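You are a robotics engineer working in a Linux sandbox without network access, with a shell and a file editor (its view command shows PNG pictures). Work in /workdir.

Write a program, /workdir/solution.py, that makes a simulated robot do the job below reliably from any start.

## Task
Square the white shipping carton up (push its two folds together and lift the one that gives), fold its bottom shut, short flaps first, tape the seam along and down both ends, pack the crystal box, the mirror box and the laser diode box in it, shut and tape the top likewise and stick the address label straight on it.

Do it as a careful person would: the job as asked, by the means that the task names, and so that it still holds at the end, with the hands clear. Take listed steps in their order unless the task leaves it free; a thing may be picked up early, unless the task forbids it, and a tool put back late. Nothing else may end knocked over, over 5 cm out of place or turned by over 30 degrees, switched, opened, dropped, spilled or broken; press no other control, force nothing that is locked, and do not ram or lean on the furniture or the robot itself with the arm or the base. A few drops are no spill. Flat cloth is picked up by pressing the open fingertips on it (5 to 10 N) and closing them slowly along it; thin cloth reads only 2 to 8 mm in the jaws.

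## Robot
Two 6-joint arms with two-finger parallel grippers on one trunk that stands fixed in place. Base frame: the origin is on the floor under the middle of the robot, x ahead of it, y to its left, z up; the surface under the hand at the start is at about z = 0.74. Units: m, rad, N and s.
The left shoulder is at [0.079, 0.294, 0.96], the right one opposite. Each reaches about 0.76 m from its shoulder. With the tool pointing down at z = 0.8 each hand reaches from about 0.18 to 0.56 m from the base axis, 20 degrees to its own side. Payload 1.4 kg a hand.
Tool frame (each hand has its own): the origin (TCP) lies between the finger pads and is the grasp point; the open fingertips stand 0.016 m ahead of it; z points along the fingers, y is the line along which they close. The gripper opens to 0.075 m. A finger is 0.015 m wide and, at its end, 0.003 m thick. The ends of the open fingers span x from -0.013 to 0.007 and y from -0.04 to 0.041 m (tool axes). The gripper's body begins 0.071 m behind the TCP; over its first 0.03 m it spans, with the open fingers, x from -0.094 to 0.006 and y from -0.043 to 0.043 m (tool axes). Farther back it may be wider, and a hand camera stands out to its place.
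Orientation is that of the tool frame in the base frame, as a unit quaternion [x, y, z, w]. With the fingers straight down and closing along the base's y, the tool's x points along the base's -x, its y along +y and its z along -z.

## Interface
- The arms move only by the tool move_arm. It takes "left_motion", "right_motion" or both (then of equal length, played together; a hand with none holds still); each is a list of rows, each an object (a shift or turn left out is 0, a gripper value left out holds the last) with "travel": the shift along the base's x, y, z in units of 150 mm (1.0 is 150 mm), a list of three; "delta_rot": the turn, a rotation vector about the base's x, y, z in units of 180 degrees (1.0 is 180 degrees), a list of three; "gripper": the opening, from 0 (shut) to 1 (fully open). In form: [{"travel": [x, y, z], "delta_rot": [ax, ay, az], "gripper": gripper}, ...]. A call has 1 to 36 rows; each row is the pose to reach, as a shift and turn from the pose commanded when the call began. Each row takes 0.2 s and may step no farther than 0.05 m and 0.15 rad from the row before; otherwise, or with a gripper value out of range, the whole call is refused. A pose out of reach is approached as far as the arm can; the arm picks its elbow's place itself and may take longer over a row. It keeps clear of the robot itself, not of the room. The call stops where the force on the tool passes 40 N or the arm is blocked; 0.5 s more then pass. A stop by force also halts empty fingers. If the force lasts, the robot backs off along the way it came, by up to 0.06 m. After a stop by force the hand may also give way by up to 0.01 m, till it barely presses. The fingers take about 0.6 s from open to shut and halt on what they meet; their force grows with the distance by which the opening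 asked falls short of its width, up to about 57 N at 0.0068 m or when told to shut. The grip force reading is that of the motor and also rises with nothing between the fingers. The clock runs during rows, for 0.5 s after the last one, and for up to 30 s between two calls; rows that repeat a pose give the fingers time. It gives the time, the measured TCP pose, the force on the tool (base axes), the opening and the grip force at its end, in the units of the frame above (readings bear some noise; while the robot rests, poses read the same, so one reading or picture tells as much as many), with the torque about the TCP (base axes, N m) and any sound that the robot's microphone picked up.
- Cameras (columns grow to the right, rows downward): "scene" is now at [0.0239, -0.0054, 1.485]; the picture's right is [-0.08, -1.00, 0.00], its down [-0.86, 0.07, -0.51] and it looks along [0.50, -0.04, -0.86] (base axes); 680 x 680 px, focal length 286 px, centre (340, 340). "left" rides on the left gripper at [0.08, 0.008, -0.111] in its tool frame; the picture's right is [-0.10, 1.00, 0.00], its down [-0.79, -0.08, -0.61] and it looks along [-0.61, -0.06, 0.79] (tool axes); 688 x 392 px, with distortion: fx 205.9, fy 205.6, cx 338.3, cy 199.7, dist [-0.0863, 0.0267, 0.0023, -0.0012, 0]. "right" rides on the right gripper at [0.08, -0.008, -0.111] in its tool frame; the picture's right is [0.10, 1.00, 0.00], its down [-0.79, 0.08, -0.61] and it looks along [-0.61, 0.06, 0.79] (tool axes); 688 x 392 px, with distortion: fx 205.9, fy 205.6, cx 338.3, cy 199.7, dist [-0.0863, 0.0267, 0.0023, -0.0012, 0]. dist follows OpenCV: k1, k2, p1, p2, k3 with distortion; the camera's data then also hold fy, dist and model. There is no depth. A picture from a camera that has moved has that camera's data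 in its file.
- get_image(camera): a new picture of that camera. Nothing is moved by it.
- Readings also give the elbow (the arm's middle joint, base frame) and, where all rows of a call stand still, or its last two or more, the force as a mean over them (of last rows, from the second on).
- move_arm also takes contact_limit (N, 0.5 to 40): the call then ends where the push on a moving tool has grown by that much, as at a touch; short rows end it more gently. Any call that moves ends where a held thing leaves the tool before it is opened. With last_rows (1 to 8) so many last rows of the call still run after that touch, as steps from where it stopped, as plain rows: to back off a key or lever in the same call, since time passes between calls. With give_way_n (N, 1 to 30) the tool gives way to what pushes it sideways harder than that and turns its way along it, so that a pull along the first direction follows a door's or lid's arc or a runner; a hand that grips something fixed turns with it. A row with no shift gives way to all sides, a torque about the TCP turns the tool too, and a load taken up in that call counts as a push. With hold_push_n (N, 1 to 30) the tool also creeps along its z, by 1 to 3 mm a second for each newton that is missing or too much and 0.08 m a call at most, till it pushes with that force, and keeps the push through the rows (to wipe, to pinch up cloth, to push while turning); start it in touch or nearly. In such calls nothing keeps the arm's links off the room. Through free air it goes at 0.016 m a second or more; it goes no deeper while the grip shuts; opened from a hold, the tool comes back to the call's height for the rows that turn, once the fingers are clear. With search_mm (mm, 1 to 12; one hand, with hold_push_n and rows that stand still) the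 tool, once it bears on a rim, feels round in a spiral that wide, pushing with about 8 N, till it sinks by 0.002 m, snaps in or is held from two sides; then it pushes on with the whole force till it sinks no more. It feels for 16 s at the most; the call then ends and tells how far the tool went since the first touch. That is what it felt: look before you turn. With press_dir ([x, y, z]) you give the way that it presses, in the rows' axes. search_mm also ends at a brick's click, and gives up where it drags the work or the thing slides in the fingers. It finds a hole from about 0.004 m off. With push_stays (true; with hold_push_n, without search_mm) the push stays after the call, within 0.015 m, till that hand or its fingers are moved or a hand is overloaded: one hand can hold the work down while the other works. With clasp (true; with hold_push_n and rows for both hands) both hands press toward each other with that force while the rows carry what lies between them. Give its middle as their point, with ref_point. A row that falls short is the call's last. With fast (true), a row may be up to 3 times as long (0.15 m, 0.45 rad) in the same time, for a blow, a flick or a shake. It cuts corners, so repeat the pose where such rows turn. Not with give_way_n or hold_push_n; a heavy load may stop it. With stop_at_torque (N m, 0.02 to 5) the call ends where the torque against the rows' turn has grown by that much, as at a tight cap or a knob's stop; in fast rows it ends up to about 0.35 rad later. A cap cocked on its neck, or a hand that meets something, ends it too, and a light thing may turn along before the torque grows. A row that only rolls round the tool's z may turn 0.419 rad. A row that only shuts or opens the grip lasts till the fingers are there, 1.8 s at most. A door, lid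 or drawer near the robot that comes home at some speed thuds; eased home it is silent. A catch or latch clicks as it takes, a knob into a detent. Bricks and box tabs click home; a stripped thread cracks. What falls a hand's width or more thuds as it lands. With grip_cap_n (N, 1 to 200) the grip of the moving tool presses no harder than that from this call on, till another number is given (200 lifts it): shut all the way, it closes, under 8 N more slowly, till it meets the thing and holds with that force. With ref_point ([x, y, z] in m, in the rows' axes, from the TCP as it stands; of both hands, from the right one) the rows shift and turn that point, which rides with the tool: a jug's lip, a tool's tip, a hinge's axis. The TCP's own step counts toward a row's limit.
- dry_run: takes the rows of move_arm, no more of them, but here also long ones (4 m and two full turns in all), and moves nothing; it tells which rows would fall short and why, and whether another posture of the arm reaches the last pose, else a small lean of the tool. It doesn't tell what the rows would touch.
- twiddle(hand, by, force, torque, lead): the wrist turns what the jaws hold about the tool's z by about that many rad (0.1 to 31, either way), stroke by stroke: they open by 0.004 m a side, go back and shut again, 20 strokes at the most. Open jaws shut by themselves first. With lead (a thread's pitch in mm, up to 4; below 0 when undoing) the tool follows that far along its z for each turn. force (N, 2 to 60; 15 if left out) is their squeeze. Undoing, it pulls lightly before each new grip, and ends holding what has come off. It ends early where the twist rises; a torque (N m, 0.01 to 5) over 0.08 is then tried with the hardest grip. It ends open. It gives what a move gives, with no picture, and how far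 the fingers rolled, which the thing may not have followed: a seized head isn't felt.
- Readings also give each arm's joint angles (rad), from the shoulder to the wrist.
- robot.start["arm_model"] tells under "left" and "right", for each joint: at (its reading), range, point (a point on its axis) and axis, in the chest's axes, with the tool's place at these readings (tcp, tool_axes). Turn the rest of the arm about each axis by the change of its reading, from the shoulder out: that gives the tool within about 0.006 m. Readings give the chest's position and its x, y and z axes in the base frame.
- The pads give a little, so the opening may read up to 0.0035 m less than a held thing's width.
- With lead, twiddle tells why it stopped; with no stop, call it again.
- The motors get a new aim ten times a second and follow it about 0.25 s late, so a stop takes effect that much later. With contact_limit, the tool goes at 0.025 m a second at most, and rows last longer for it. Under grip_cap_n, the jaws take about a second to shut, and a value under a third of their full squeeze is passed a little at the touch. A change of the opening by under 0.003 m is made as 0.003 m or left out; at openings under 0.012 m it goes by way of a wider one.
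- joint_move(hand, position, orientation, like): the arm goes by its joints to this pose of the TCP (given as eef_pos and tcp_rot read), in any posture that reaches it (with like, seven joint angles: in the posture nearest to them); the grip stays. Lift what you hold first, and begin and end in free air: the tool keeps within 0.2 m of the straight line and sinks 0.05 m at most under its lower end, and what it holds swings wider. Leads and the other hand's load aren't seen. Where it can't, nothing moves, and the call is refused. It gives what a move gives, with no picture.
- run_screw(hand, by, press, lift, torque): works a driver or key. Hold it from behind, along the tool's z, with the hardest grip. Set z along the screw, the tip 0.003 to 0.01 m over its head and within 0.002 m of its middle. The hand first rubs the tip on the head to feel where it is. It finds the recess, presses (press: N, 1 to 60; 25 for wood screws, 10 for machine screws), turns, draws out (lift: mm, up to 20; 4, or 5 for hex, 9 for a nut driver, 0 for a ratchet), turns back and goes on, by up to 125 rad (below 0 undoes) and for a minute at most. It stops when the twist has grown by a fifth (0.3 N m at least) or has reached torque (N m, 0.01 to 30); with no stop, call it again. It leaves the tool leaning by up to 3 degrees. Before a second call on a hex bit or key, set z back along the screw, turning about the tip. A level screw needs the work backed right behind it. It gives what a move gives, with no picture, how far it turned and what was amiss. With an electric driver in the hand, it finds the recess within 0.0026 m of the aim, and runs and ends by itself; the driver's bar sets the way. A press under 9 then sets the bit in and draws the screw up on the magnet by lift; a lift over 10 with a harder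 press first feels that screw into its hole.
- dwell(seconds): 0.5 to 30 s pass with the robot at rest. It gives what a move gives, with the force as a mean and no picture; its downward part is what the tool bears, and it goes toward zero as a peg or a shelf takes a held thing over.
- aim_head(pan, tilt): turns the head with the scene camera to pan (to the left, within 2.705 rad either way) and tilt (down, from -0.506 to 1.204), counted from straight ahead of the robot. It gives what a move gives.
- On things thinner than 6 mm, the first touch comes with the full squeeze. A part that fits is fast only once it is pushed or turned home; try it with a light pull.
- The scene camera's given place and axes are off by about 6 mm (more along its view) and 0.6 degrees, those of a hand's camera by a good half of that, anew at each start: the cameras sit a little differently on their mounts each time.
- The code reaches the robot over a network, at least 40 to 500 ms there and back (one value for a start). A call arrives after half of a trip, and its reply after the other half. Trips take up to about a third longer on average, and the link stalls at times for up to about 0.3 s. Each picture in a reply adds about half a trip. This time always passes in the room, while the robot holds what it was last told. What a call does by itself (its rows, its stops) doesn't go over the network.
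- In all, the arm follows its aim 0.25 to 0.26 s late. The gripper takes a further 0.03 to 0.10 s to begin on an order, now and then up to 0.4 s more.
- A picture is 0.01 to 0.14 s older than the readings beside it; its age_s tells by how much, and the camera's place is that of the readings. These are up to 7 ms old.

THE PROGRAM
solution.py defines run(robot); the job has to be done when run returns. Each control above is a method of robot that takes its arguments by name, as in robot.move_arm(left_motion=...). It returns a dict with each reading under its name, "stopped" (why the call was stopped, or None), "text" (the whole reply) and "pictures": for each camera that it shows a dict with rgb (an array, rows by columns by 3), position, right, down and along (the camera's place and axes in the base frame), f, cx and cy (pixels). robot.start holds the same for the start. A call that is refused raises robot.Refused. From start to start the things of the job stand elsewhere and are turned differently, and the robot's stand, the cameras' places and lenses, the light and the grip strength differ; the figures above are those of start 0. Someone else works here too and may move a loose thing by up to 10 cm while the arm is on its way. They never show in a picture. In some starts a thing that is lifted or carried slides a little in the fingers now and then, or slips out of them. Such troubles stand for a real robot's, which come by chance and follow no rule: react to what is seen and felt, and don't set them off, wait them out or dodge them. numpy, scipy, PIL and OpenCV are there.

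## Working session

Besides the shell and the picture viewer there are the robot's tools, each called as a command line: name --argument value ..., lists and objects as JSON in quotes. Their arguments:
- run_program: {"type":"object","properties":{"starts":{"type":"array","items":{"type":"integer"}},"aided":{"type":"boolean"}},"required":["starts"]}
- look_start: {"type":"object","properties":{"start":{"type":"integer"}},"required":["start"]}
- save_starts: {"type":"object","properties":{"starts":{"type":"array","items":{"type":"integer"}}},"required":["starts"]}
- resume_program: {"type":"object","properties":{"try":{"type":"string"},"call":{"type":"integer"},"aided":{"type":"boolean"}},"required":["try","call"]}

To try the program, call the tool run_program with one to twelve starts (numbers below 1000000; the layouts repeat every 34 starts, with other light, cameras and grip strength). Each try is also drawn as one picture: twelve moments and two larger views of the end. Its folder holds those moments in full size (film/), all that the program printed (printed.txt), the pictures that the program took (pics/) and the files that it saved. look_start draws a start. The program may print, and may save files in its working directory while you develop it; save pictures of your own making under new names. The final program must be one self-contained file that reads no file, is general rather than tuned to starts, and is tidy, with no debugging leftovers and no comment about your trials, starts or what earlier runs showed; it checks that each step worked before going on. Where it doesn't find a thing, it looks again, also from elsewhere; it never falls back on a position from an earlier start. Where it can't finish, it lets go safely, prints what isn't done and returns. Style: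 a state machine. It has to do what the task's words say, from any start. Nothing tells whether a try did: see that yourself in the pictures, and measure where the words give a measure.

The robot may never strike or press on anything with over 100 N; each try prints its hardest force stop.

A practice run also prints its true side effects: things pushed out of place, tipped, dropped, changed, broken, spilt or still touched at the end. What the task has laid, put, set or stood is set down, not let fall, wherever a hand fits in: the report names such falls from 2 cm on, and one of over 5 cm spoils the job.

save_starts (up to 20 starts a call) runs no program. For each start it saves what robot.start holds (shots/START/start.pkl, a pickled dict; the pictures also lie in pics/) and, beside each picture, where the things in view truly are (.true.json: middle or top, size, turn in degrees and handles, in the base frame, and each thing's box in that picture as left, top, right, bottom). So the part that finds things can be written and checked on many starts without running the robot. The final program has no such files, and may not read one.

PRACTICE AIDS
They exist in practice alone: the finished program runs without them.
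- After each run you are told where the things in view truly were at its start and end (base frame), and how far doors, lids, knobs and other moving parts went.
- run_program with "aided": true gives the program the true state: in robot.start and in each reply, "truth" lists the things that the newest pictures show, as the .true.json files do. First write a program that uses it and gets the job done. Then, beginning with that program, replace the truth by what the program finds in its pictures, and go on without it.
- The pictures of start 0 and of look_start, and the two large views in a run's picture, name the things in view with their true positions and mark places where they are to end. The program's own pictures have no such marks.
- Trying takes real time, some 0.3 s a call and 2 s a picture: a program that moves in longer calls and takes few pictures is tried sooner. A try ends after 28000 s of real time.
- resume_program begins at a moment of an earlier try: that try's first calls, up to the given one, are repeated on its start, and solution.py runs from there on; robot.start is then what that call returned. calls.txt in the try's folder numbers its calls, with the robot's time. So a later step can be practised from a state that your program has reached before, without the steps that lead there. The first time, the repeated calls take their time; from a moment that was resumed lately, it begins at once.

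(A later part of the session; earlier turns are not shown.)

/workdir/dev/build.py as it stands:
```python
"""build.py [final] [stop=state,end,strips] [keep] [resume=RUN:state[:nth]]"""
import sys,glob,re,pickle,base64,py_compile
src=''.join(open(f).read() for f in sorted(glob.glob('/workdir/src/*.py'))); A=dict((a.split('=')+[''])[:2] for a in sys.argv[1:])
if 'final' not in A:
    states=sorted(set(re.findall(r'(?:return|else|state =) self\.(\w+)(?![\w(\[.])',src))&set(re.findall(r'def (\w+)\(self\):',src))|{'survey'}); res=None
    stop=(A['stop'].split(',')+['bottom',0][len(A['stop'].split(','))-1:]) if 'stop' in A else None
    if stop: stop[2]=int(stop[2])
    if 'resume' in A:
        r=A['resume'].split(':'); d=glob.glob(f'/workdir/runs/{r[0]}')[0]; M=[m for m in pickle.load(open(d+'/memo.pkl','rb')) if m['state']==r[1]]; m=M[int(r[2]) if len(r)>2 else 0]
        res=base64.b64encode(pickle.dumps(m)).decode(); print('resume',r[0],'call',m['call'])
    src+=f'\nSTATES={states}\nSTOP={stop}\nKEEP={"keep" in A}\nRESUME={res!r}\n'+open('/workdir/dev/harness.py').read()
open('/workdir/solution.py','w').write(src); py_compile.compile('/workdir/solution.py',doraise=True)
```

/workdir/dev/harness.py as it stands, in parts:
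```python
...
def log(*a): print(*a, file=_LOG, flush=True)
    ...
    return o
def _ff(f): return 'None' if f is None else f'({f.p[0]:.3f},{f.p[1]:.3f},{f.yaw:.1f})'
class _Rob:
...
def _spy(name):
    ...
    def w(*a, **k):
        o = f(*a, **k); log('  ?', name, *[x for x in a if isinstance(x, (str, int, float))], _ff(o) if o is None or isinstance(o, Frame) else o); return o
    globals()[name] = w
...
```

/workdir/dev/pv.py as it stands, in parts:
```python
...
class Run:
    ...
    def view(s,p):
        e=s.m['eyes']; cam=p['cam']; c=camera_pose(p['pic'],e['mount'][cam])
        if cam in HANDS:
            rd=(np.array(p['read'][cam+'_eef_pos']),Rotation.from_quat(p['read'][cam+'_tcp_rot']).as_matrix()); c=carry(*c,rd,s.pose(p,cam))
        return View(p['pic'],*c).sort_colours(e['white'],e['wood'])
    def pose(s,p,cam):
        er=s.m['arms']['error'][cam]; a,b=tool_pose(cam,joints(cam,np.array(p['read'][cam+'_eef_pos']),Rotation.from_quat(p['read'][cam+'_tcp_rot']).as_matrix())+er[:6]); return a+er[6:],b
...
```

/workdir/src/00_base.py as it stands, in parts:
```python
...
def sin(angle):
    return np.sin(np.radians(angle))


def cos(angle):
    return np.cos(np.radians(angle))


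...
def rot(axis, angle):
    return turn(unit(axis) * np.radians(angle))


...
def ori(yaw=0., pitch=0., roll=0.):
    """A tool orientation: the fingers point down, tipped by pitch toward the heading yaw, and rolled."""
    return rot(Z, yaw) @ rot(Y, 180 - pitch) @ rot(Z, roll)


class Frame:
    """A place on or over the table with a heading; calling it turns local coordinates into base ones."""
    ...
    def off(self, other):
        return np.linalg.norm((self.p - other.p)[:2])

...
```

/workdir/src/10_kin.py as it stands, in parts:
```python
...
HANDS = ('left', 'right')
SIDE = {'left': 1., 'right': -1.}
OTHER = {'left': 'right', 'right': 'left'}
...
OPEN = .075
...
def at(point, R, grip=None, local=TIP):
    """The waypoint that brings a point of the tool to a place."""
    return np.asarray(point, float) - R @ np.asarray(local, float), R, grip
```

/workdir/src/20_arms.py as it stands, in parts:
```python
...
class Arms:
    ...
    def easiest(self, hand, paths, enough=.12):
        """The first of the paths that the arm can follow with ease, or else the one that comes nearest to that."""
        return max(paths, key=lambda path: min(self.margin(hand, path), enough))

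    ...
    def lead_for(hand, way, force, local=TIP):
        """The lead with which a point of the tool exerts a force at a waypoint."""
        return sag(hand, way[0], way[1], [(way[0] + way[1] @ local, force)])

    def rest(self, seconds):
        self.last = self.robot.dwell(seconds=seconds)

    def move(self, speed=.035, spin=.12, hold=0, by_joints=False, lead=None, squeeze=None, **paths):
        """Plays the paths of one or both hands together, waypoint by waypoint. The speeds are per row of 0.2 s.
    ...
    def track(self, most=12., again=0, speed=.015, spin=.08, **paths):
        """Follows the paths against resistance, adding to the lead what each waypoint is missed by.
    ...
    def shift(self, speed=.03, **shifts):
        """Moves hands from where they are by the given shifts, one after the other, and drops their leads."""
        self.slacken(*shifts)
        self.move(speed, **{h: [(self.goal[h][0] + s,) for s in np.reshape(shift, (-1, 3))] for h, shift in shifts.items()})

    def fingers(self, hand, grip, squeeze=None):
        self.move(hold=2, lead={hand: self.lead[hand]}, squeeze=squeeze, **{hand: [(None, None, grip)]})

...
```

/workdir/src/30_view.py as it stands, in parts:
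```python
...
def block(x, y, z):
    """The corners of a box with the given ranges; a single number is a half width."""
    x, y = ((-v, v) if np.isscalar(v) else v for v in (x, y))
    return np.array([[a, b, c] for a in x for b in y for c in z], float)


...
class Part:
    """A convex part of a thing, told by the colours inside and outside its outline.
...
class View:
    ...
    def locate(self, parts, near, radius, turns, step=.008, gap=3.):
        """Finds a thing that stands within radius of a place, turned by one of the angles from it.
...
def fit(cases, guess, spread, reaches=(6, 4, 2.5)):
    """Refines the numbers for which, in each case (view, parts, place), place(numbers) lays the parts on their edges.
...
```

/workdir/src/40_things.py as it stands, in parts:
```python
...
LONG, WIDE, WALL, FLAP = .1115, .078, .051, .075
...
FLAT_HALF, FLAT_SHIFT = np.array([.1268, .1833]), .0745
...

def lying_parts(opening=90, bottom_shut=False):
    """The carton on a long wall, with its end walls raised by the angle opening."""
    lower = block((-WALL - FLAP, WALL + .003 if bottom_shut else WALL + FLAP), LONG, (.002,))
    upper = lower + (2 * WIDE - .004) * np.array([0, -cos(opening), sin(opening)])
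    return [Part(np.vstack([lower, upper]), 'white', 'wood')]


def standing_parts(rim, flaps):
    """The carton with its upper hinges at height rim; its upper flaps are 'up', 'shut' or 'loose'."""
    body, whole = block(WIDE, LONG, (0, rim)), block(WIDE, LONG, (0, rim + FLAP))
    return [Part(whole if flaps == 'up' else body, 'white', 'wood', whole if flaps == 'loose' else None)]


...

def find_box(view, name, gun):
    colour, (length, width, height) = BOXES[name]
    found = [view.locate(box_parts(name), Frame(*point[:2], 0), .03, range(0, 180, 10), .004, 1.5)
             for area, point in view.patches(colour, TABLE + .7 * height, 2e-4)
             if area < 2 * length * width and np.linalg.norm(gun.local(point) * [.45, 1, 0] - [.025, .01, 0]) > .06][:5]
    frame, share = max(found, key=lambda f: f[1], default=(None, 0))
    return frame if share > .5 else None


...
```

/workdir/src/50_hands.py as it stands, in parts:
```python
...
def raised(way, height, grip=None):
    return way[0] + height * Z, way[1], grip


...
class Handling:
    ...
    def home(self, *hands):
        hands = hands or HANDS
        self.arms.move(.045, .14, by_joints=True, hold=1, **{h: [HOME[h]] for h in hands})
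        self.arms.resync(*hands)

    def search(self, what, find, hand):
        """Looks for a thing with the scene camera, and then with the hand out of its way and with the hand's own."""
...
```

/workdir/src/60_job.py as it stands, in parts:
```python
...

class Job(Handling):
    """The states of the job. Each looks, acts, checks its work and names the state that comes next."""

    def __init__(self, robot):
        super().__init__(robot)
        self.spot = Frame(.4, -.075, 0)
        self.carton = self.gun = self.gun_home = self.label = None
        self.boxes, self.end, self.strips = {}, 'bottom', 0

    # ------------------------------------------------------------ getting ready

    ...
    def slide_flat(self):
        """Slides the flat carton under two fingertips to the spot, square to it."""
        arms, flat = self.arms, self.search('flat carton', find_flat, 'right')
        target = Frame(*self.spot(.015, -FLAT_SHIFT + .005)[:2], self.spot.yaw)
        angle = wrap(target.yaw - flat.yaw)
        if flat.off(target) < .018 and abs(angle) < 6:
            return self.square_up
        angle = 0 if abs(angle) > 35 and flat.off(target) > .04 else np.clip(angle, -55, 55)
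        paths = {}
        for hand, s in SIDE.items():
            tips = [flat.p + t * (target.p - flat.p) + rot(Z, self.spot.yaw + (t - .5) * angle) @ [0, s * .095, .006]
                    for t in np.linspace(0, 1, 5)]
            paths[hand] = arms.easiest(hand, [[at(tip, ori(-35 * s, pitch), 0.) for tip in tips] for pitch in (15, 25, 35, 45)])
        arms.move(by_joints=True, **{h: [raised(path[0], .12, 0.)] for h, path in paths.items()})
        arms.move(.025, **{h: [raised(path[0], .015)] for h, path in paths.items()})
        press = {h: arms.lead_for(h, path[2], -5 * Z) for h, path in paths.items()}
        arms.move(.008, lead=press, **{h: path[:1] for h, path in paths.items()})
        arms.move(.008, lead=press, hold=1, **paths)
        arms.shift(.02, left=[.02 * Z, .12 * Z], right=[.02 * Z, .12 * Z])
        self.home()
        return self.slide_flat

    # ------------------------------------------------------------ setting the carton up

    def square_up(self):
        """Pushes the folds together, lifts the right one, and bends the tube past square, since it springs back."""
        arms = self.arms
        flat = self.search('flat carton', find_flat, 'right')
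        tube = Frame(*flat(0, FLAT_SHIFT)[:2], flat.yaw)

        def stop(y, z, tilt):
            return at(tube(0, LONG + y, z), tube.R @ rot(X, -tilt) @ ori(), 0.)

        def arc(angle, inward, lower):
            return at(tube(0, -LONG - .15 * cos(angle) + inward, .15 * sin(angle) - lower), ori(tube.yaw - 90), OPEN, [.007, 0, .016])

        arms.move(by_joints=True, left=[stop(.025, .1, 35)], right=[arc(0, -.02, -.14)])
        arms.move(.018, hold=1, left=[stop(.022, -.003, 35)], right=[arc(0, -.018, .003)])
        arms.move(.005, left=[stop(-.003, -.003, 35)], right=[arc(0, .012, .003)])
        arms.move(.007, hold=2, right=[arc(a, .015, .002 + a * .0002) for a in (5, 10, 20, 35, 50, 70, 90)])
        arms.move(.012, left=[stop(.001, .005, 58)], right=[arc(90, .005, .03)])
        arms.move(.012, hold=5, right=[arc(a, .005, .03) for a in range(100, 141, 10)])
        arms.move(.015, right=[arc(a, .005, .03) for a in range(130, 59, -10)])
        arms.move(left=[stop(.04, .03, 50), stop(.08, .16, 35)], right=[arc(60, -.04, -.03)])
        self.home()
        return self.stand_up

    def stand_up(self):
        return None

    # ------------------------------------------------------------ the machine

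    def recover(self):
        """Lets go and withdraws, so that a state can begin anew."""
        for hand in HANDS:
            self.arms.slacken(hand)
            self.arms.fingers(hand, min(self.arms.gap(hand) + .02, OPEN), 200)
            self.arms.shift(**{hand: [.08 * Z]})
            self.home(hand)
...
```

```bash
cd /workdir; python3 - <<'E'
import re
p='src/40_things.py'; s=open(p).read()
a=s.index('def lying_parts'); b=s.index('def standing_parts')
s=s[:a]+'''def lying_parts(bottom_shut):
    """The carton on a long wall, with its bottom toward -x."""
    return [Part(block((-WALL - (.003 if bottom_shut else FLAP), WALL + FLAP), LONG, (.002, 2 * WIDE - .002)), 'white', 'wood')]


'''+s[b:]
a=s.index('def find_box')
s=s[:a]+'''def find_tube(view, near, bottom_shut=False):
    """The carton lying on a long wall: the middle of that wall, and the angle to which the end walls are raised."""
    def place(v):
        return lambda points: Frame(*v[:3])(points + points[:, 2:] * [0, -cos(v[3]), sin(v[3]) - 1])

    parts = lying_parts(bottom_shut)
    start, _ = view.locate(parts, near, .11, range(-24, 25, 6), .01, 4.)
    values, share = max((fit([(view, parts, place)], [*start.pose + [0, .1 * cos(a), 0], a], [.03, .03, 15, 20], (9, 6, 4, 2.5))
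                         for a in (70, 88)), key=lambda fitted: fitted[1])
    return (Frame(*values[:3]), values[3]) if share > .4 else None


def find_carton(view, near, rim, flaps):
    """The middle of the standing carton."""
    frame, share = view.locate(standing_parts(rim, flaps), near, .11, range(-24, 25, 6), .008, 3.)
    return frame if share > .3 else None


'''+s[a:]
open(p,'w').write(s)

p='src/60_job.py'; s=open(p).read()
a=s.index("        angle = 0 if abs(angle) > 35"); b=s.index("    # ------------------------------------------------------------ the machine")
s=s[:a]+'''        angle = 0 if abs(angle) > 35 and flat.off(target) > .04 else np.clip(angle, -55, 55)
        paths = {}
        for hand, s in SIDE.items():
            tips = [flat.p + t * (target.p - flat.p) + rot(Z, self.spot.yaw + (t - .5) * angle) @ [0, s * .095, .009 - .003 * s]
                    for t in np.linspace(0, 1, 6)]
            paths[hand] = arms.easiest(hand, [[raised(at(tips[0], R), .08, 0.)] + [at(tip, R) for tip in tips]
                                              for R in (ori(-35 * s, pitch) for pitch in (15, 25, 35, 45))])
        arms.move(by_joints=True, **{h: path[:1] for h, path in paths.items()})
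        arms.move(.025, **{h: [raised(path[1], .015)] for h, path in paths.items()})
        arms.move(.008, lead={h: arms.lead_for(h, path[3], -4 * Z) for h, path in paths.items()},
                  **{h: path[1:2] for h, path in paths.items()})
        arms.track(9., 2, .01, **{h: [raised(way, arms.pose(h)[0][2] - way[0][2]) for way in path[1:]] for h, path in paths.items()})
        arms.shift(.02, left=[.02 * Z, .08 * Z], right=[.02 * Z, .08 * Z])
        self.home()
        return self.slide_flat

    # ------------------------------------------------------------ setting the carton up

    def find_tube(self):
        return self.search('opened carton', lambda view: find_tube(view, self.spot, self.end == 'top'), 'right')

    def find_carton(self, flaps):
        """The standing carton's frame at the height of its upper hinges."""
        self.carton = self.search('carton', lambda view: find_carton(view, self.carton, RIM[self.end], flaps), 'right')
        return self.carton.raised(RIM[self.end])

    def square_up(self):
        """Pushes the folds together and lifts the right one, which gives."""
        arms = self.arms
        flat = self.search('flat carton', find_flat, 'right')
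        tube = Frame(*flat(0, FLAT_SHIFT)[:2], flat.yaw)
        arms.move(by_joints=True, left=[at_foot(tube, .025, .1, 35)], right=[at_fold(tube, 0, -.02, -.14)])
        arms.move(.018, hold=1, left=[at_foot(tube, .022, -.003, 35)], right=[at_fold(tube, 0, -.018, .003)])
        arms.move(.005, left=[at_foot(tube, -.003, -.003, 35)], right=[at_fold(tube, 0, .012, .003)])
        arms.move(.007, hold=2, right=[at_fold(tube, a, .015, .002 + a * .0002) for a in (5, 10, 20, 35, 50, 70, 90)])
        self.overfold(tube, 8)
        return self.check_square

    def overfold(self, tube, seconds):
        """Holds the tube bent past square for a while, since it springs back."""
        arms = self.arms
        arms.move(.012, left=[at_foot(tube, .001, .005, 58)], right=[at_fold(tube, 90, .005, .03)])
        arms.move(.012, right=[at_fold(tube, a, .005, .03) for a in range(100, 141, 10)])
        arms.rest(seconds)
        arms.move(.015, right=[at_fold(tube, a, .005, .03) for a in range(130, 59, -10)])
        arms.move(left=[at_foot(tube, .04, .03, 50), at_foot(tube, .08, .16, 35)], right=[at_fold(tube, 60, -.04, -.03)])
        self.home()

    def check_square(self):
        tube, opening = self.find_tube()
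        if opening > 85:
            return self.stand_up
        self.arms.move(by_joints=True, left=[at_foot(tube, .06, .16, 45)], right=[at_fold(tube, opening, -.05, -.06)])
        self.arms.move(.02, left=[at_foot(tube, .02, .005, 50)], right=[at_fold(tube, opening, -.02, .03)])
        self.overfold(tube, min(3 * (90 - opening), 30))
        return self.check_square

    def stand_up(self):
        """Pinches the upper long flap on the near side and draws the lying carton up onto its far end."""
        arms, (tube, _) = self.arms, self.find_tube()
        rim = RIM[self.end]
        hinge = tube(-WALL, 0, 2 * WIDE - .002)
        lifts = [(-.06, .055, 40), (-.02, .11, 15), (.05, .085, 14), (.075, .05, 12), (.075, .115, 22)]

        def path(lean):
            hold = lambda yaw, pitch: ori(yaw, pitch, -90) @ rot(Y, lean)
            return [(hinge + tube.R @ [-.11, 0, .03], hold(tube.yaw, 60), .06), (hinge + tube.R @ [-.06, 0, 0],  hold(tube.yaw, 60)),
                    (hinge - .052 * ori(tube.yaw, 60)[:, 2], hold(tube.yaw, 60))] + [
                (self.spot(x, 0, rim + z), hold(self.spot.yaw, pitch)) for x, z, pitch in lifts]

        ways = arms.easiest('right', [path(lean) for lean in (0, 10, -10, 20, -20, 30, -30)])
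        arms.move(by_joints=True, right=ways[:1])
        arms.move(.02, right=ways[1:2])
        arms.move(.008, hold=3, squeeze=200, right=[(*ways[2], 0.)])
        arms.move(.015, .06, right=ways[3:5])
        arms.move(.01, .06, right=ways[5:6])
        arms.move(.006, .06, right=ways[6:7])
        arms.fingers('right', .04)
        arms.move(.02, right=ways[7:])
        self.home('right')
        self.carton = self.spot
        self.find_carton('up')
        return self.fold_short_flaps

    def fold_short_flaps(self):
        """Creases each short flap while the other hand backs the carton up."""
        arms = self.arms
        for hand in ('right', 'left'):
            rim, other = self.find_carton('up'), OTHER[hand]

            def tip(angle, off=0.):
                return over(rim, hand, on_flap(SIDE[hand] * Y, angle, .058, off), 30)

            def back(gap, z=-.015):
                return at(rim(0, SIDE[other] * (LONG + gap), z), rim.R @ ori(-90 * SIDE[other], 45), .06, [-.01, 0, .016])

            arms.move(by_joints=True, **{hand: [tip(0, .05)], other: [back(.05, .04)]})
            arms.move(.02, **{hand: [tip(0, .02)], other: [back(.02)]})
            arms.track(**{hand: [tip(a) for a in range(0, 91, 15)], other: [back(.002)]})
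            arms.shift(.02, **{hand: [.06 * Z, rim.R @ [0, .1 * SIDE[hand], .08]], other: [rim.R @ [0, .03 * SIDE[other], 0], rim.R @ [0, .05 * SIDE[other], .07]]})
            self.home()
        return self.tuck_long_flaps

    def tuck_long_flaps(self):
        """Bends the long flaps in over the short ones, which the edge of the right hand holds down meanwhile."""
        arms, rim = self.arms, self.find_carton('up')

        def keel(y, z):
            return at(rim(-.03, y, z), rim.R @ ori(96, 47, 180), 0., [-.0535, 0, -.0275])

        arms.move(by_joints=True, left=[over(rim, 'left', (0, .11, .09), 35)], right=[(rim(-.04, -.16, .125), rim.R @ ori(75, 45), 0.)])
        arms.move(right=[(rim(-.04, -.1, .125), rim.R @ ori(80, 47, 90)), keel(-.05, .11)])
        arms.track(left=[over(rim, 'left', (0, .07, z), 35) for z in (.04, .01, -.01)],
                   right=[keel(-.03, z) for z in (.08, .06, .04, .02)])
        arms.track(right=[keel(-.02, .005), keel(0, .003), keel(0, -.003)])
        arms.move(left=[over(rim, 'left', (0, .1, .05), 35), over(rim, 'left', (0, .15, .06), 50)])
        for side, tilt in ((1, 65), (-1, 80)):
            def pinch(angle, grip, y=.072, r=.045):
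                return over(rim, 'left', on_flap(side * X, angle, r) + y * Y, tilt, grip, side * angle)

            arms.move(left=[pinch(0, .05, .15, .058)])
            arms.track(left=[pinch(0, .05, .12, .053), pinch(0, .05)], again=1)
            arms.fingers('left', 0., 20)
            arms.track(left=[pinch(a, 0.) for a in (12, 24, 36, 48, 58, 66)])
            if side > 0:
                arms.shift(.02, right=[rim.R @ [-.005, -.03, .05], rim.R @ [-.005, -.12, .1]])
            arms.track(left=[pinch(a, 0.) for a in (52, 42, 38)])
            arms.fingers('left', .03)
            arms.move(.015, left=[pinch(38, .03, .15, .058)])
        self.home()
        return self.press_long_flaps

    def press_long_flaps(self):
        """Holds both long flaps flat for a while, so that they stay near shut."""
        arms, rim = self.arms, self.find_carton('loose')

        def tip(hand, angle, off=0.):
            return over(rim, hand, on_flap(SIDE[hand] * X, angle, .058, off + .004) + .025 * SIDE[hand] * Y, 45)

        arms.move(by_joints=True, **{h: [over(rim, h, (.06 * s, .1 * s, .11), 45)] for h, s in SIDE.items()})
        arms.move(**{h: [tip(h, 25, .025)] for h in HANDS})
        arms.track(**{h: [tip(h, a) for a in (25, 45, 60, 72, 84, 92, 94)] for h in HANDS})
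        arms.rest(10)
        arms.shift(.02, **{h: [rim.R @ [.02 * s, .01 * s, .06], rim.R @ [.02 * s, .1 * s, .1]] for h, s in SIDE.items()})
        self.home()
        self.find_carton('loose')
        return None

'''+s[b:]
s=s.replace('''

class Job(Handling):''','''RIM = {'bottom': .175, 'top': .103}


def at_foot(tube, y, z, tilt):
    """The left fingertips beside the lying tube's lower left fold."""
    return at(tube(0, LONG + y, z), tube.R @ rot(X, -tilt) @ ori(), 0.)


def at_fold(tube, opening, inward, lower):
    """The right fingertips at the fold that rises as the tube opens."""
    return at(tube(0, -LONG - .15 * cos(opening) + inward, .15 * sin(opening) - lower), ori(tube.yaw - 90), OPEN, [.007, 0, .016])


def on_flap(outward, angle, r, off=0.):
    """The point r from the hinge of the flap on that side, bent in by the angle, and off its outer face."""
    return outward * (abs(outward) @ [WIDE - .0015, LONG, 0] - r * sin(angle) + off * cos(angle)) + Z * (r * cos(angle) + off * sin(angle))


def over(rim, hand, point, tilt, grip=0., lean=0.):
    """The fingertips at a point of the carton, with the hand tilted toward its own end of the seam."""
    return at(rim(point), rim.R @ rot(Y, -lean) @ ori(-90 * SIDE[hand], tilt), grip, [.003, 0, .016])


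class Job(Handling):''')
open(p,'w').write(s)
p='dev/harness.py'; s=open(p).read()
s=s.replace("_ff(o) if o is None or isinstance(o, Frame) else o); return o","_ff(o) if o is None or isinstance(o, Frame) else (_ff(o[0]), np.round(o[1], 1).tolist()), _trc()); return o")
s=s.replace("def _ff(f)",'''def _trc():
    t = _T.get('white shipping carton')
    if not t: return ''
    c = np.array(t['centre']); yaw = t['yaw'] + 90
    if t['tilt'] > 45: c = c + rot(Z, yaw) @ [.0765, 0, 0]
    return f"T({c[0]:.3f},{c[1]:.3f},{yaw:.1f})"
def _ff(f)''')
open(p,'w').write(s)
E
python3 dev/build.py keep
```

```text
(no output)
```

run_program --starts '[0,9]' --aided true

```text
start 0: the program ran to its end; ended at 345 s after 199 calls; force stops 0; side effects: pressed on wally- with the arm or base; picture: runs/057_start0/film.png
truly, at the start (base frame, m): white shipping carton middle [0.437, -0.125, 0.742], turned -103.0 degrees; crystal box middle [0.468, 0.185, 0.757], turned 37.0 degrees; white shipping carton inside top [0.394, -0.115, 0.818], turned -103.0 degrees; mirror box middle [0.447, 0.085, 0.757], turned 26.0 degrees; laser diode box middle [0.326, 0.143, 0.755], turned 22.0 degrees; address label middle [0.585, 0.142, 0.815], turned -89.0 degrees; white shipping carton front bottom flap middle [0.35, -0.105, 0.742], turned to 0.0 degrees (shut 90.0, open 0.0); white shipping carton left bottom flap middle [0.362, -0.072, 0.748], turned to 0.0 degrees (shut 90.0, open 0.0); white shipping carton back bottom flap middle [0.316, -0.251, 0.751], turned to 0.0 degrees (shut 90.0, open 0.0); white shipping carton left wall middle [0.445, -0.091, 0.748], turned to 2.0 degrees (shut 90.0, open 0.0); white shipping carton back wall middle [0.403,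 -0.271, 0.751], turned to 178.0 degrees (shut 90.0, open 0.0); white shipping carton left top flap middle [0.528, -0.11, 0.748], turned to 0.0 degrees (shut 90.0, open 0.0); white shipping carton front top flap middle [0.523, -0.145, 0.742], turned to 0.0 degrees (shut 90.0, open 0.0); white shipping carton back top flap middle [0.489, -0.291, 0.751], turned to 0.0 degrees (shut 90.0, open 0.0); label feeder middle [0.611, 0.142, 0.777], turned -89.0 degrees
truly, at the end (base frame, m): white shipping carton middle [0.371, 0.04, 0.742], turned -130.0 degrees; crystal box middle [0.473, 0.187, 0.757], turned 35.0 degrees; mirror box middle [0.392, 0.297, 0.757], turned 1.0 degrees; laser diode box middle [0.295, 0.196, 0.755], turned 50.0 degrees; address label middle [0.585, 0.142, 0.815], turned -89.0 degrees; white shipping carton back bottom flap middle [0.276, 0.064, 0.888], turned to 1.5 degrees (shut 90.0, open 0.0); white shipping carton left bottom flap middle [0.365, 0.164, 0.816], turned to -0.4 degrees (shut 90.0, open 0.0); red tape gun middle [0.38, -0.548, 0.769], turned -110.0 degrees; white shipping carton back wall middle [0.344, 0.007, 0.889], turned to 106.5 degrees (shut 90.0, open 0.0); white shipping carton left wall middle [0.429, 0.109, 0.816], turned to 73.5 degrees (shut 90.0, open 0.0); white shipping carton front bottom flap middle [0.303, 0.097, 0.743], turned to 1.1 degrees (shut 90.0, open 0.0); white shipping carton right bottom flap middle [0.221, -0.007, 0.815], turned to 1.3 degrees (shut 90.0, open 0.0); white shipping carton back top flap middle [0.412, -0.05, 0.888], turned to 1.6 degrees (shut 90.0, open 0.0); white shipping carton right wall middle [0.286, -0.062, 0.815], turned to 73.5 degrees (shut 90.0, open 0.0); white shipping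 carton left top flap middle [0.494, 0.054, 0.816], turned to 1.3 degrees (shut 90.0, open 0.0); white shipping carton right top flap middle [0.351, -0.117, 0.815], turned to -0.0 degrees (shut 90.0, open 0.0)
truly, parts that move: white shipping carton front bottom flap turns from 90 (shut) to 0 (open) degrees: 0 at the start, 0 to 1.4 on the way, 1.1 at the end; white shipping carton left bottom flap turns from 90 (shut) to 0 (open) degrees: 0 at the start, -0.7 to 0.1 on the way, -0.4 at the end; white shipping carton back bottom flap turns from 90 (shut) to 0 (open) degrees: 0 at the start, 0 to 6.3 on the way, 1.5 at the end; white shipping carton left wall turns from 90 (shut) to 0 (open) degrees: 2 at the start, 2 to 135 on the way, 73.5 at the end; white shipping carton back wall turns from 90 (shut) to 0 (open) degrees: 178 at the start, 45 to 178 on the way, 106.5 at the end; white shipping carton left top flap turns from 90 (shut) to 0 (open) degrees: 0 at the start, 0 to 1.6 on the way, 1.3 at the end; white shipping carton front top flap turns from 90 (shut) to 0 (open) degrees: 0 at the start, 0 to 0.4 on the way, 0.3 at the end; white shipping carton back top flap turns from 90 (shut) to 0 (open) degrees: 0 at the start, -0.5 to 5.3 on the way, 1.6 at the end
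stand_up: the carton is not to be seen
tuck_long_flaps: the arm was stopped (stopped in row 5 (left hand): the arm was blocked (forearm on something outside); the commanded pose is now the measured one)
tuck_long_flaps: the arm was stopped (right hand out of reach, approached as far as the arm can)
tuck_long_flaps: the arm was stopped (stopped in row 4 (left hand): the arm was blocked (forearm on something outside); the commanded pose is now the measured one)
Not done: tuck_long_flaps and all that follows it.

start 9: the program ran to its end; ended at 140 s after 82 calls; force stops 0; side effects: none; picture: runs/057_start9/film.png
truly, at the start (base frame, m): white shipping carton middle [0.322, 0.006, 0.742], turned -84.0 degrees; crystal box middle [0.35, 0.255, 0.757], turned -124.0 degrees; white shipping carton inside top [0.277, 0.002, 0.818], turned -84.0 degrees; mirror box middle [0.541, 0.343, 0.757], turned -179.0 degrees; laser diode box middle [0.259, 0.192, 0.755], turned 9.0 degrees; address label middle [0.448, 0.225, 0.815], turned -89.0 degrees; white shipping carton left bottom flap middle [0.234, 0.033, 0.748], turned to 0.0 degrees (shut 90.0, open 0.0); white shipping carton left wall middle [0.318, 0.041, 0.748], turned to 2.0 degrees (shut 90.0, open 0.0); white shipping carton front bottom flap middle [0.233, -0.002, 0.742], turned to 0.0 degrees (shut 90.0, open 0.0); white shipping carton left top flap middle [0.403, 0.049, 0.748], turned to 0.0 degrees (shut 90.0, open 0.0); white shipping carton front top flap middle [0.41, 0.015, 0.742], turned to 0.0 degrees (shut 90.0, open 0.0); white shipping carton back wall middle [0.336, -0.143, 0.751], turned to 178.0 degrees (shut 90.0, open 0.0); white shipping carton back bottom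 flap middle [0.248, -0.152, 0.751], turned to 0.0 degrees (shut 90.0, open 0.0); white shipping carton back top flap middle [0.425, -0.134, 0.751], turned to 0.0 degrees (shut 90.0, open 0.0); label feeder middle [0.474, 0.225, 0.777], turned -89.0 degrees; leaflet middle [0.702, -0.011, 0.873], turned -98.0 degrees
truly, at the end (base frame, m): white shipping carton middle [0.32, -0.063, 0.742], turned -106.0 degrees; crystal box middle [0.35, 0.255, 0.757], turned -124.0 degrees; mirror box middle [0.541, 0.343, 0.757], turned -179.0 degrees; laser diode box middle [0.259, 0.192, 0.755], turned 9.0 degrees; address label middle [0.443, 0.235, 0.815], turned -95.0 degrees; white shipping carton back bottom flap middle [0.229, -0.057, 0.893], turned to 1.6 degrees (shut 90.0, open 0.0); white shipping carton back wall middle [0.314, -0.082, 0.894], turned to 97.8 degrees (shut 90.0, open 0.0); white shipping carton right bottom flap middle [0.204, -0.156, 0.818], turned to 0.2 degrees (shut 90.0, open 0.0); white shipping carton left bottom flap middle [0.267, 0.058, 0.818], turned to 0.0 degrees (shut 90.0, open 0.0); white shipping carton right wall middle [0.285, -0.18, 0.818], turned to 82.2 degrees (shut 90.0, open 0.0); white shipping carton front bottom flap middle [0.234, -0.038, 0.743], turned to 1.1 degrees (shut 90.0, open 0.0); white shipping carton back top flap middle [0.399, -0.107, 0.894], turned to 0.0 degrees (shut 90.0, open 0.0); white shipping carton left wall middle [0.348, 0.035, 0.818], turned to 82.2 degrees (shut 90.0, open 0.0); white shipping carton right top flap middle [0.367, -0.203, 0.818], turned to 1.4 degrees (shut 90.0, open 0.0); white shipping carton left top flap middle [0.43, 0.01, 0.818], turned to 1.4 degrees (shut 90.0, open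 0.0); white shipping carton front top flap middle [0.405, -0.088, 0.742], turned to 0.3 degrees (shut 90.0, open 0.0)
truly, parts that move: white shipping carton left bottom flap turns from 90 (shut) to 0 (open) degrees: 0 at the start, 0 to 0 on the way, 0 at the end; white shipping carton left wall turns from 90 (shut) to 0 (open) degrees: 2 at the start, 2 to 135 on the way, 82.2 at the end; white shipping carton front bottom flap turns from 90 (shut) to 0 (open) degrees: 0 at the start, 0 to 2.8 on the way, 1.1 at the end; white shipping carton left top flap turns from 90 (shut) to 0 (open) degrees: 0 at the start, 0 to 2.4 on the way, 1.4 at the end; white shipping carton front top flap turns from 90 (shut) to 0 (open) degrees: 0 at the start, -0.5 to 0.4 on the way, 0.3 at the end; white shipping carton back wall turns from 90 (shut) to 0 (open) degrees: 178 at the start, 45 to 178 on the way, 97.8 at the end; white shipping carton back bottom flap turns from 90 (shut) to 0 (open) degrees: 0 at the start, 0 to 5.7 on the way, 1.6 at the end; white shipping carton back top flap turns from 90 (shut) to 0 (open) degrees: 0 at the start, 0 to 0 on the way, 0 at the end
stand_up: the arm was stopped (right hand out of reach, approached as far as the arm can)
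.items()})
    ~~~~~~~~~^^^^^^^^^^^^^^^^^^^^^^^^^^^^^^^^^^^^^^^^^^^^^^^^^^^^^^^^^^^^^^^^^^^^^^^^^^^^^^^^^^^^^^^^^^^^^^^^^^^^^^^^^^^
  File "solution.py", line 1141, in _move
    try: _mv(s, *a, **k)
         ~~~^^^^^^^^^^^^
  File "solution.py", line 218, in move
    self._send(rows, {} if squeeze is None else {'grip_cap_n': squeeze})
    ~~~~~~~~~~^^^^^^^^^^^^^^^^^^^^^^^^^^^^^^^^^^^^^^^^^^^^^^^^^^^^^^^^^^
  File "solution.py", line 272, in _send
    raise Failed(f'the arm was stopped ({stop})')
<run_path>.Failed: the arm was stopped (right hand out of reach, approached as far as the arm can)
```

```bash
cd /workdir; cat > dev/lg.sh <<'E'
#!/bin/bash
# lg.sh run from-state [nlines] [nth]
f=$(ls -d /workdir/runs/$1 | tail -1)/log.txt
n=$(grep -n "^== $2" $f | sed -n "${4:-1}p" | cut -d: -f1)
tail -n +${n:-1} $f | grep -v " home:" | head -${3:-40} | sed 's/  */ /g; s/, /,/g; s/\[0\./[./g; s/,0\./,./g; s/,-0\./,-./g' | cut -c1-200
E
chmod +x dev/lg.sh; dev/lg.sh 057_start0 slide_flat 75 | grep -v "slide_flat:.*F"; echo; dev/lg.sh 057_start9 square_up 40
```

```text
== slide_flat bottom call 61 t 87 | C[.437,-.125,.742] y-103 t0 w2
 ? find_flat (0.420,-.197,-12.7) T(0.437,-.125,-13.0)
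== slide_flat bottom call 75 t 108 | C[.423,-.076,.742] y-91 t0 w2
 ? find_flat (0.423,-.149,-.4) T(0.423,-.076,-1.0)
== square_up bottom call 76 t 108 | C[.423,-.076,.742] y-91 t0 w2
 ? find_flat (0.423,-.149,-.4) T(0.423,-.076,-1.0)
 78 [111] square_up:949 l e[-2,3,2] a0 F[0,-1,-1] g0 m51 r e[-2,-1,-2] a0 F[0,0,0] g75 m22 | C[.423,-.076,.742] y-91 t0 w2
 79 [113] square_up:950 l e[0,0,2] a0 F[0,0,-1] g0 m51 r e[3,0,4] a0 F[0,0,-2] g75 m43 | C[.423,-.076,.742] y-91 t0 w2
 80 [115] square_up:951 l e[-1,3,1] a0 F[0,-1,-1] g0 m52 r e[7,-10,4] a2 F[0,2,-3] g75 m39 | C[.422,-.075,.742] y-90 t0 w2
 82 [124] square_up:952 r e[5,-9,9] a2 F[0,2,-4] g75 m16 | C[.424,-.063,.744] y-91 t0 w89
 83 [125] overfold:959<square_up:953 l e[5,2,5] a2 F[0,-2,-2] g0 m29 r e[5,-7,4] a2 F[0,2,-2] g75 m17 | C[.426,-.07,.75] y-91 t4 w92
 84 [129] overfold:960<square_up:953 r e[2,-48,10] a9 F[0,8,-8] g75 m1 | C[.428,-.064,.753] y-93 t6 w135
 86 [141] overfold:962<square_up:953 r e[-1,-1,0] a0 F[0,0,0] g75 m29 | C[.426,-.067,.751] y-91 t5 w88
 87 [143] overfold:963<square_up:953 l e[-5,0,-3] a0 F[1,0,1] g0 m41 r e[0,0,-5] a1 F[0,0,2] g75 m19 | C[.422,-.066,.742] y-89 t0 w86
== check_square bottom call 88 t 145 | C[.422,-.066,.742] y-89 t0 w86
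 ? find_tube False ('(0.423,-.070,.6)',88.1) T(0.422,-.066,1.0)
== stand_up bottom call 89 t 145 | C[.422,-.066,.742] y-89 t0 w86
 ? find_tube False ('(0.423,-.071,.7)',88.1) T(0.422,-.066,1.0)
 91 [151] stand_up:989 r e[3,0,3] a1 F[-2,0,0] g60 m32 | C[.388,-.046,.742] y-111 t0 w99
 92 [152] stand_up:990 r e[3,6,11] a3 F[1,0,-2] g60 m30 | C[.425,-.051,.743] y-96 t1 w118 bab=6
 93 [154] stand_up:991 r e[0,-1,-2] a0 F[0,0,0] g0 m33 | C[.425,-.051,.742] y-95 t0 w92
 94 [158] stand_up:992 r e[0,0,0] a0 F[0,0,0] g0 m15 | C[.425,-.051,.742] y-95 t0 w92
 95 [160] stand_up:993 r e[-1,-1,0] a0 F[0,0,0] g0 m13 | C[.425,-.051,.742] y-95 t0 w92
 96 [162] stand_up:994 r e[-2,0,2] a0 F[0,0,-1] g0 m14 | C[.425,-.051,.742] y-95 t0 w92
 97 [164] stand_up:995 r e[0,1,1] a0 F[0,0,0] g40 m14 | C[.425,-.051,.742] y-95 t0 w92
 98 [165] stand_up:996 r e[2,2,-3] a0 F[-1,0,1] g40 m15 | C[.425,-.051,.742] y-95 t0 w92
 ? find_carton 0.175 up None T(0.425,-.051,-5.0)
 101 [172] search:753<find_carton:941 r e[-1,1,-1] a0 F[0,0,1] g40 m9 | C[.425,-.051,.742] y-95 t0 w92
 ? find_carton 0.175 up None T(0.425,-.051,-5.0)
 ? find_carton 0.175 up None T(0.425,-.051,-5.0)
 105 [176] search:753<find_carton:941 r e[1,1,1] a0 F[0,0,-1] g40 m9 | C[.425,-.051,.742] y-95 t0 w92
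 ? find_carton 0.175 up None T(0.425,-.051,-5.0)
 ? find_carton 0.175 up None T(0.425,-.051,-5.0)
!! stand_up Failed('the carton is not to be seen')
 109 [179] recover:1072 l e[0,0,0] a0 F[0,0,0] g20 m14 | C[.425,-.051,.742] y-95 t0 w92
 110 [180] recover:1073 l e[18,2,-3] a4 F[0,0,1] g20 m-3 | C[.425,-.051,.742] y-95 t0 w92
 112 [183] recover:1072 r e[0,1,0] a0 F[0,0,0] g60 m9 | C[.425,-.051,.742] y-95 t0 w92
 113 [184] recover:1073 r e[33,-35,-1] a11 F[0,0,1] g60 m-10 | C[.425,-.051,.742] y-95 t0 w92
== stand_up bottom call 114 t 186 | C[.425,-.051,.742] y-95 t0 w92
 ? find_tube False ('(0.426,-.052,-5.6)',91.9) T(0.425,-.051,-5.0)
 116 [191] stand_up:989 r e[0,0,2] a0 F[1,0,-1] g60 m32 | C[.4,-.016,.742] y-117 t0 w103
 117 [192] stand_up:990 r e[-2,0,-1] a1 F[1,0,0] g60 m37 | C[.403,-.006,.742] y-121 t0 w111
 118 [194] stand_up:991 r e[-1,-1,-3] a0 F[0,0,0] g0 m39 | C[.404,-.006,.742] y-121 t0 w92
 119 [198] stand_up:992 r e[-2,1,1] a0 F[0,0,0] g0 m15 | C[.404,-.006,.742] y-121 t0 w92
 120 [200] stand_up:993 r e[-1,0,0] a0 F[0,0,0] g0 m13 | C[.404,-.006,.742] y-121 t0 w92
 121 [202] stand_up:994 r e[-1,-1,2] a0 F[0,0,-1] g0 m14 | C[.404,-.006,.742] y-121 t0 w92
 122 [204] stand_up:995 r e[-1,0,1] a0 F[0,0,0] g40 m14 | C[.404,-.006,.742] y-121 t0 w92
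 123 [205] stand_up:996 r e[0,-1,-4] a0 F[0,0,1] g40 m15 | C[.404,-.006,.742] y-121 t0 w92
 ? find_carton 0.175 up None T(0.404,-.006,-31.0)
 126 [212] search:753<find_carton:941 r e[-2,-1,0] a0 F[0,0,0] g40 m9 | C[.404,-.006,.742] y-121 t0 w92
 ? find_carton 0.175 up None T(0.404,-.006,-31.0)
 ? find_carton 0.175 up (0.353,-.071,17.0) T(0.404,-.006,-31.0)
== fold_short_flaps bottom call 129 t 214 | C[.404,-.006,.742] y-121 t0 w92
 ? find_carton 0.175 up None T(0.404,-.006,-31.0)
 131 [216] search:753<find_carton:941 r e[-1,2,0] a0 F[0,0,0] g40 m9 | C[.404,-.006,.742] y-121 t0 w92
 ? find_carton 0.175 up None T(0.404,-.006,-31.0)
 ? find_carton 0.175 up (0.379,-.012,42.5) T(0.404,-.006,-31.0)
 135 [225] fold_short_flaps:1014 l e[1,2,0] a0 F[0,-1,-1] g60 m31 r e[74,17,-15] a26 F[0,1,-1] g0 m-28 | C[.404,-.006,.742] y-121 t0 w92
 136 [226] fold_short_flaps:1015 l e[0,-1,2] a0 F[1,-1,-2] g60 m23 r e[82,25,-13] a26 F[0,0,0] g0 m-27 | C[.404,-.006,.742] y-121 t0 w92
 137 [227] fold_short_flaps:1016 l e[-1,2,-1] a0 F[0,0,0] g60 m26 r e[84,31,-13] a25 F[0,0,1] g0 m-26 | C[.404,-.006,.742] y-121 t0 w91
 138 [228] fold_short_flaps:1016 l e[-1,0,-1] a0 F[0,0,0] g60 m26 r e[85,36,-10] a24 F[0,0,0] g0 m-26 | C[.405,-.006,.742] y-121 t0 w91
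 139 [230] fold_short_flaps:1016 l e[0,0,0] a0 F[0,0,0] g60 m26 r e[84,41,-1] a24 F[0,0,1] g0 m-25 | C[.405,-.006,.742] y-122 t0 w91
 140 [230] fold_short_flaps:1016 l e[-1,-1,0] a0 F[0,0,0] g60 m26 r e[84,41,2] a23 F[0,0,0] g0 m-23 | C[.405,-.006,.742] y-122 t0 w91

== square_up bottom call 62 t 90 | C[.322,.006,.742] y-84 t0 w2
 ? find_flat (0.410,-.140,-.3) T(0.322,.006,6.0)
 64 [94] square_up:949 l e[1,0,1] a1 F[0,0,0] g0 m51 r e[-2,1,2] a0 F[0,0,-1] g75 m32 | C[.322,.006,.742] y-84 t0 w2
 65 [96] square_up:950 l e[2,0,3] a0 F[0,-1,-1] g0 m53 r e[2,-1,3] a0 F[0,0,-2] g75 m43 | C[.322,.006,.742] y-84 t0 w2
 66 [98] square_up:951 l e[-1,1,1] a0 F[0,0,-1] g0 m54 r e[5,-13,3] a2 F[0,2,-3] g75 m38 | C[.322,.006,.742] y-84 t0 w2
 68 [107] square_up:952 r e[4,-10,3] a2 F[0,2,-2] g75 m11 | C[.322,.006,.742] y-84 t0 w89
 69 [109] overfold:959<square_up:953 l e[0,-7,21] a2 F[0,-1,-4] g0 m31 r e[3,-5,3] a1 F[0,1,-2] g75 m13 | C[.322,.006,.742] y-84 t0 w99
 70 [112] overfold:960<square_up:953 r e[1,-60,8] a12 F[-1,9,-8] g75 m-4 | C[.322,.006,.742] y-84 t0 w135 rit=3
 72 [125] overfold:962<square_up:953 r e[0,1,1] a0 F[0,0,0] g75 m26 | C[.322,.006,.742] y-84 t0 w84
 73 [127] overfold:963<square_up:953 l e[-1,-1,-3] a1 F[0,1,1] g0 m35 r e[-3,1,-5] a1 F[0,-1,2] g75 m29 | C[.322,.006,.742] y-84 t0 w83
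== check_square bottom call 74 t 129 | C[.322,.006,.742] y-84 t0 w83
 ? find_tube False ('(0.354,-.067,-.8)',85.1) T(0.354,-.065,-1.0)
== stand_up bottom call 75 t 129 | C[.354,-.065,.742] y-91 t0 w83
 ? find_tube False ('(0.354,-.067,-.8)',85.1) T(0.354,-.065,-1.0)
 77 [134] stand_up:989 r e[0,0,0] a0 F[0,0,0] g60 m29 | C[.317,-.064,.743] y-107 t1 w83 bab=3
!! stand_up Failed('the arm was stopped (right hand out of reach,approached as far as the arm can)')
 78 [136] recover:1072 l e[0,0,0] a0 F[0,0,0] g20 m11 | C[.317,-.064,.743] y-107 t1 w83 bab=3
 79 [137] recover:1073 l e[29,3,-1] a7 F[0,0,0] g20 m-6 | C[.317,-.064,.743] y-107 t1 w83 bab=3
 81 [139] recover:1072 r e[1,0,1] a1 F[0,0,0] g74 m29 | C[.319,-.063,.744] y-106 t3 w83 bab=6 frb=3
 82 [140] recover:1073 r e[0,0,0] a0 F[0,0,0] g75 m27 | C[.32,-.063,.742] y-106 t0 w82
Traceback (most recent call last):
 File "solution.py",line 1084,in run
 state = state()
 File "solution.py",line 1164,in w
 try: return f(self)
 ~^^^^^^
 File "solution.py",line 989,in stand_up
 arms.move(by_joints=True,right=ways[:1])
 ~~~~~~~~~^^^^^^^^^^^^^^^^^^^^^^^^^^^^^^^^
 File "solution.py",line 1141,in _move
 try: _mv(s,*a,**k)
 ~~~^^^^^^^^^^^^
 File "solution.py",line 218,in move
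 self._send(rows,{} if squeeze is None else {'grip_cap_n': squeeze})
 ~~~~~~~~~~^^^^^^^^^^^^^^^^^^^^^^^^^^^^^^^^^^^^^^^^^^^^^^^^^^^^^^^^^^
 File "solution.py",line 272,in _send
 raise Failed(f'the arm was stopped ({stop})')
<run_path>.Failed: the arm was stopped (right hand out of reach,approached as far as the arm can)

During handling of the above exception,another exception occurred:
```

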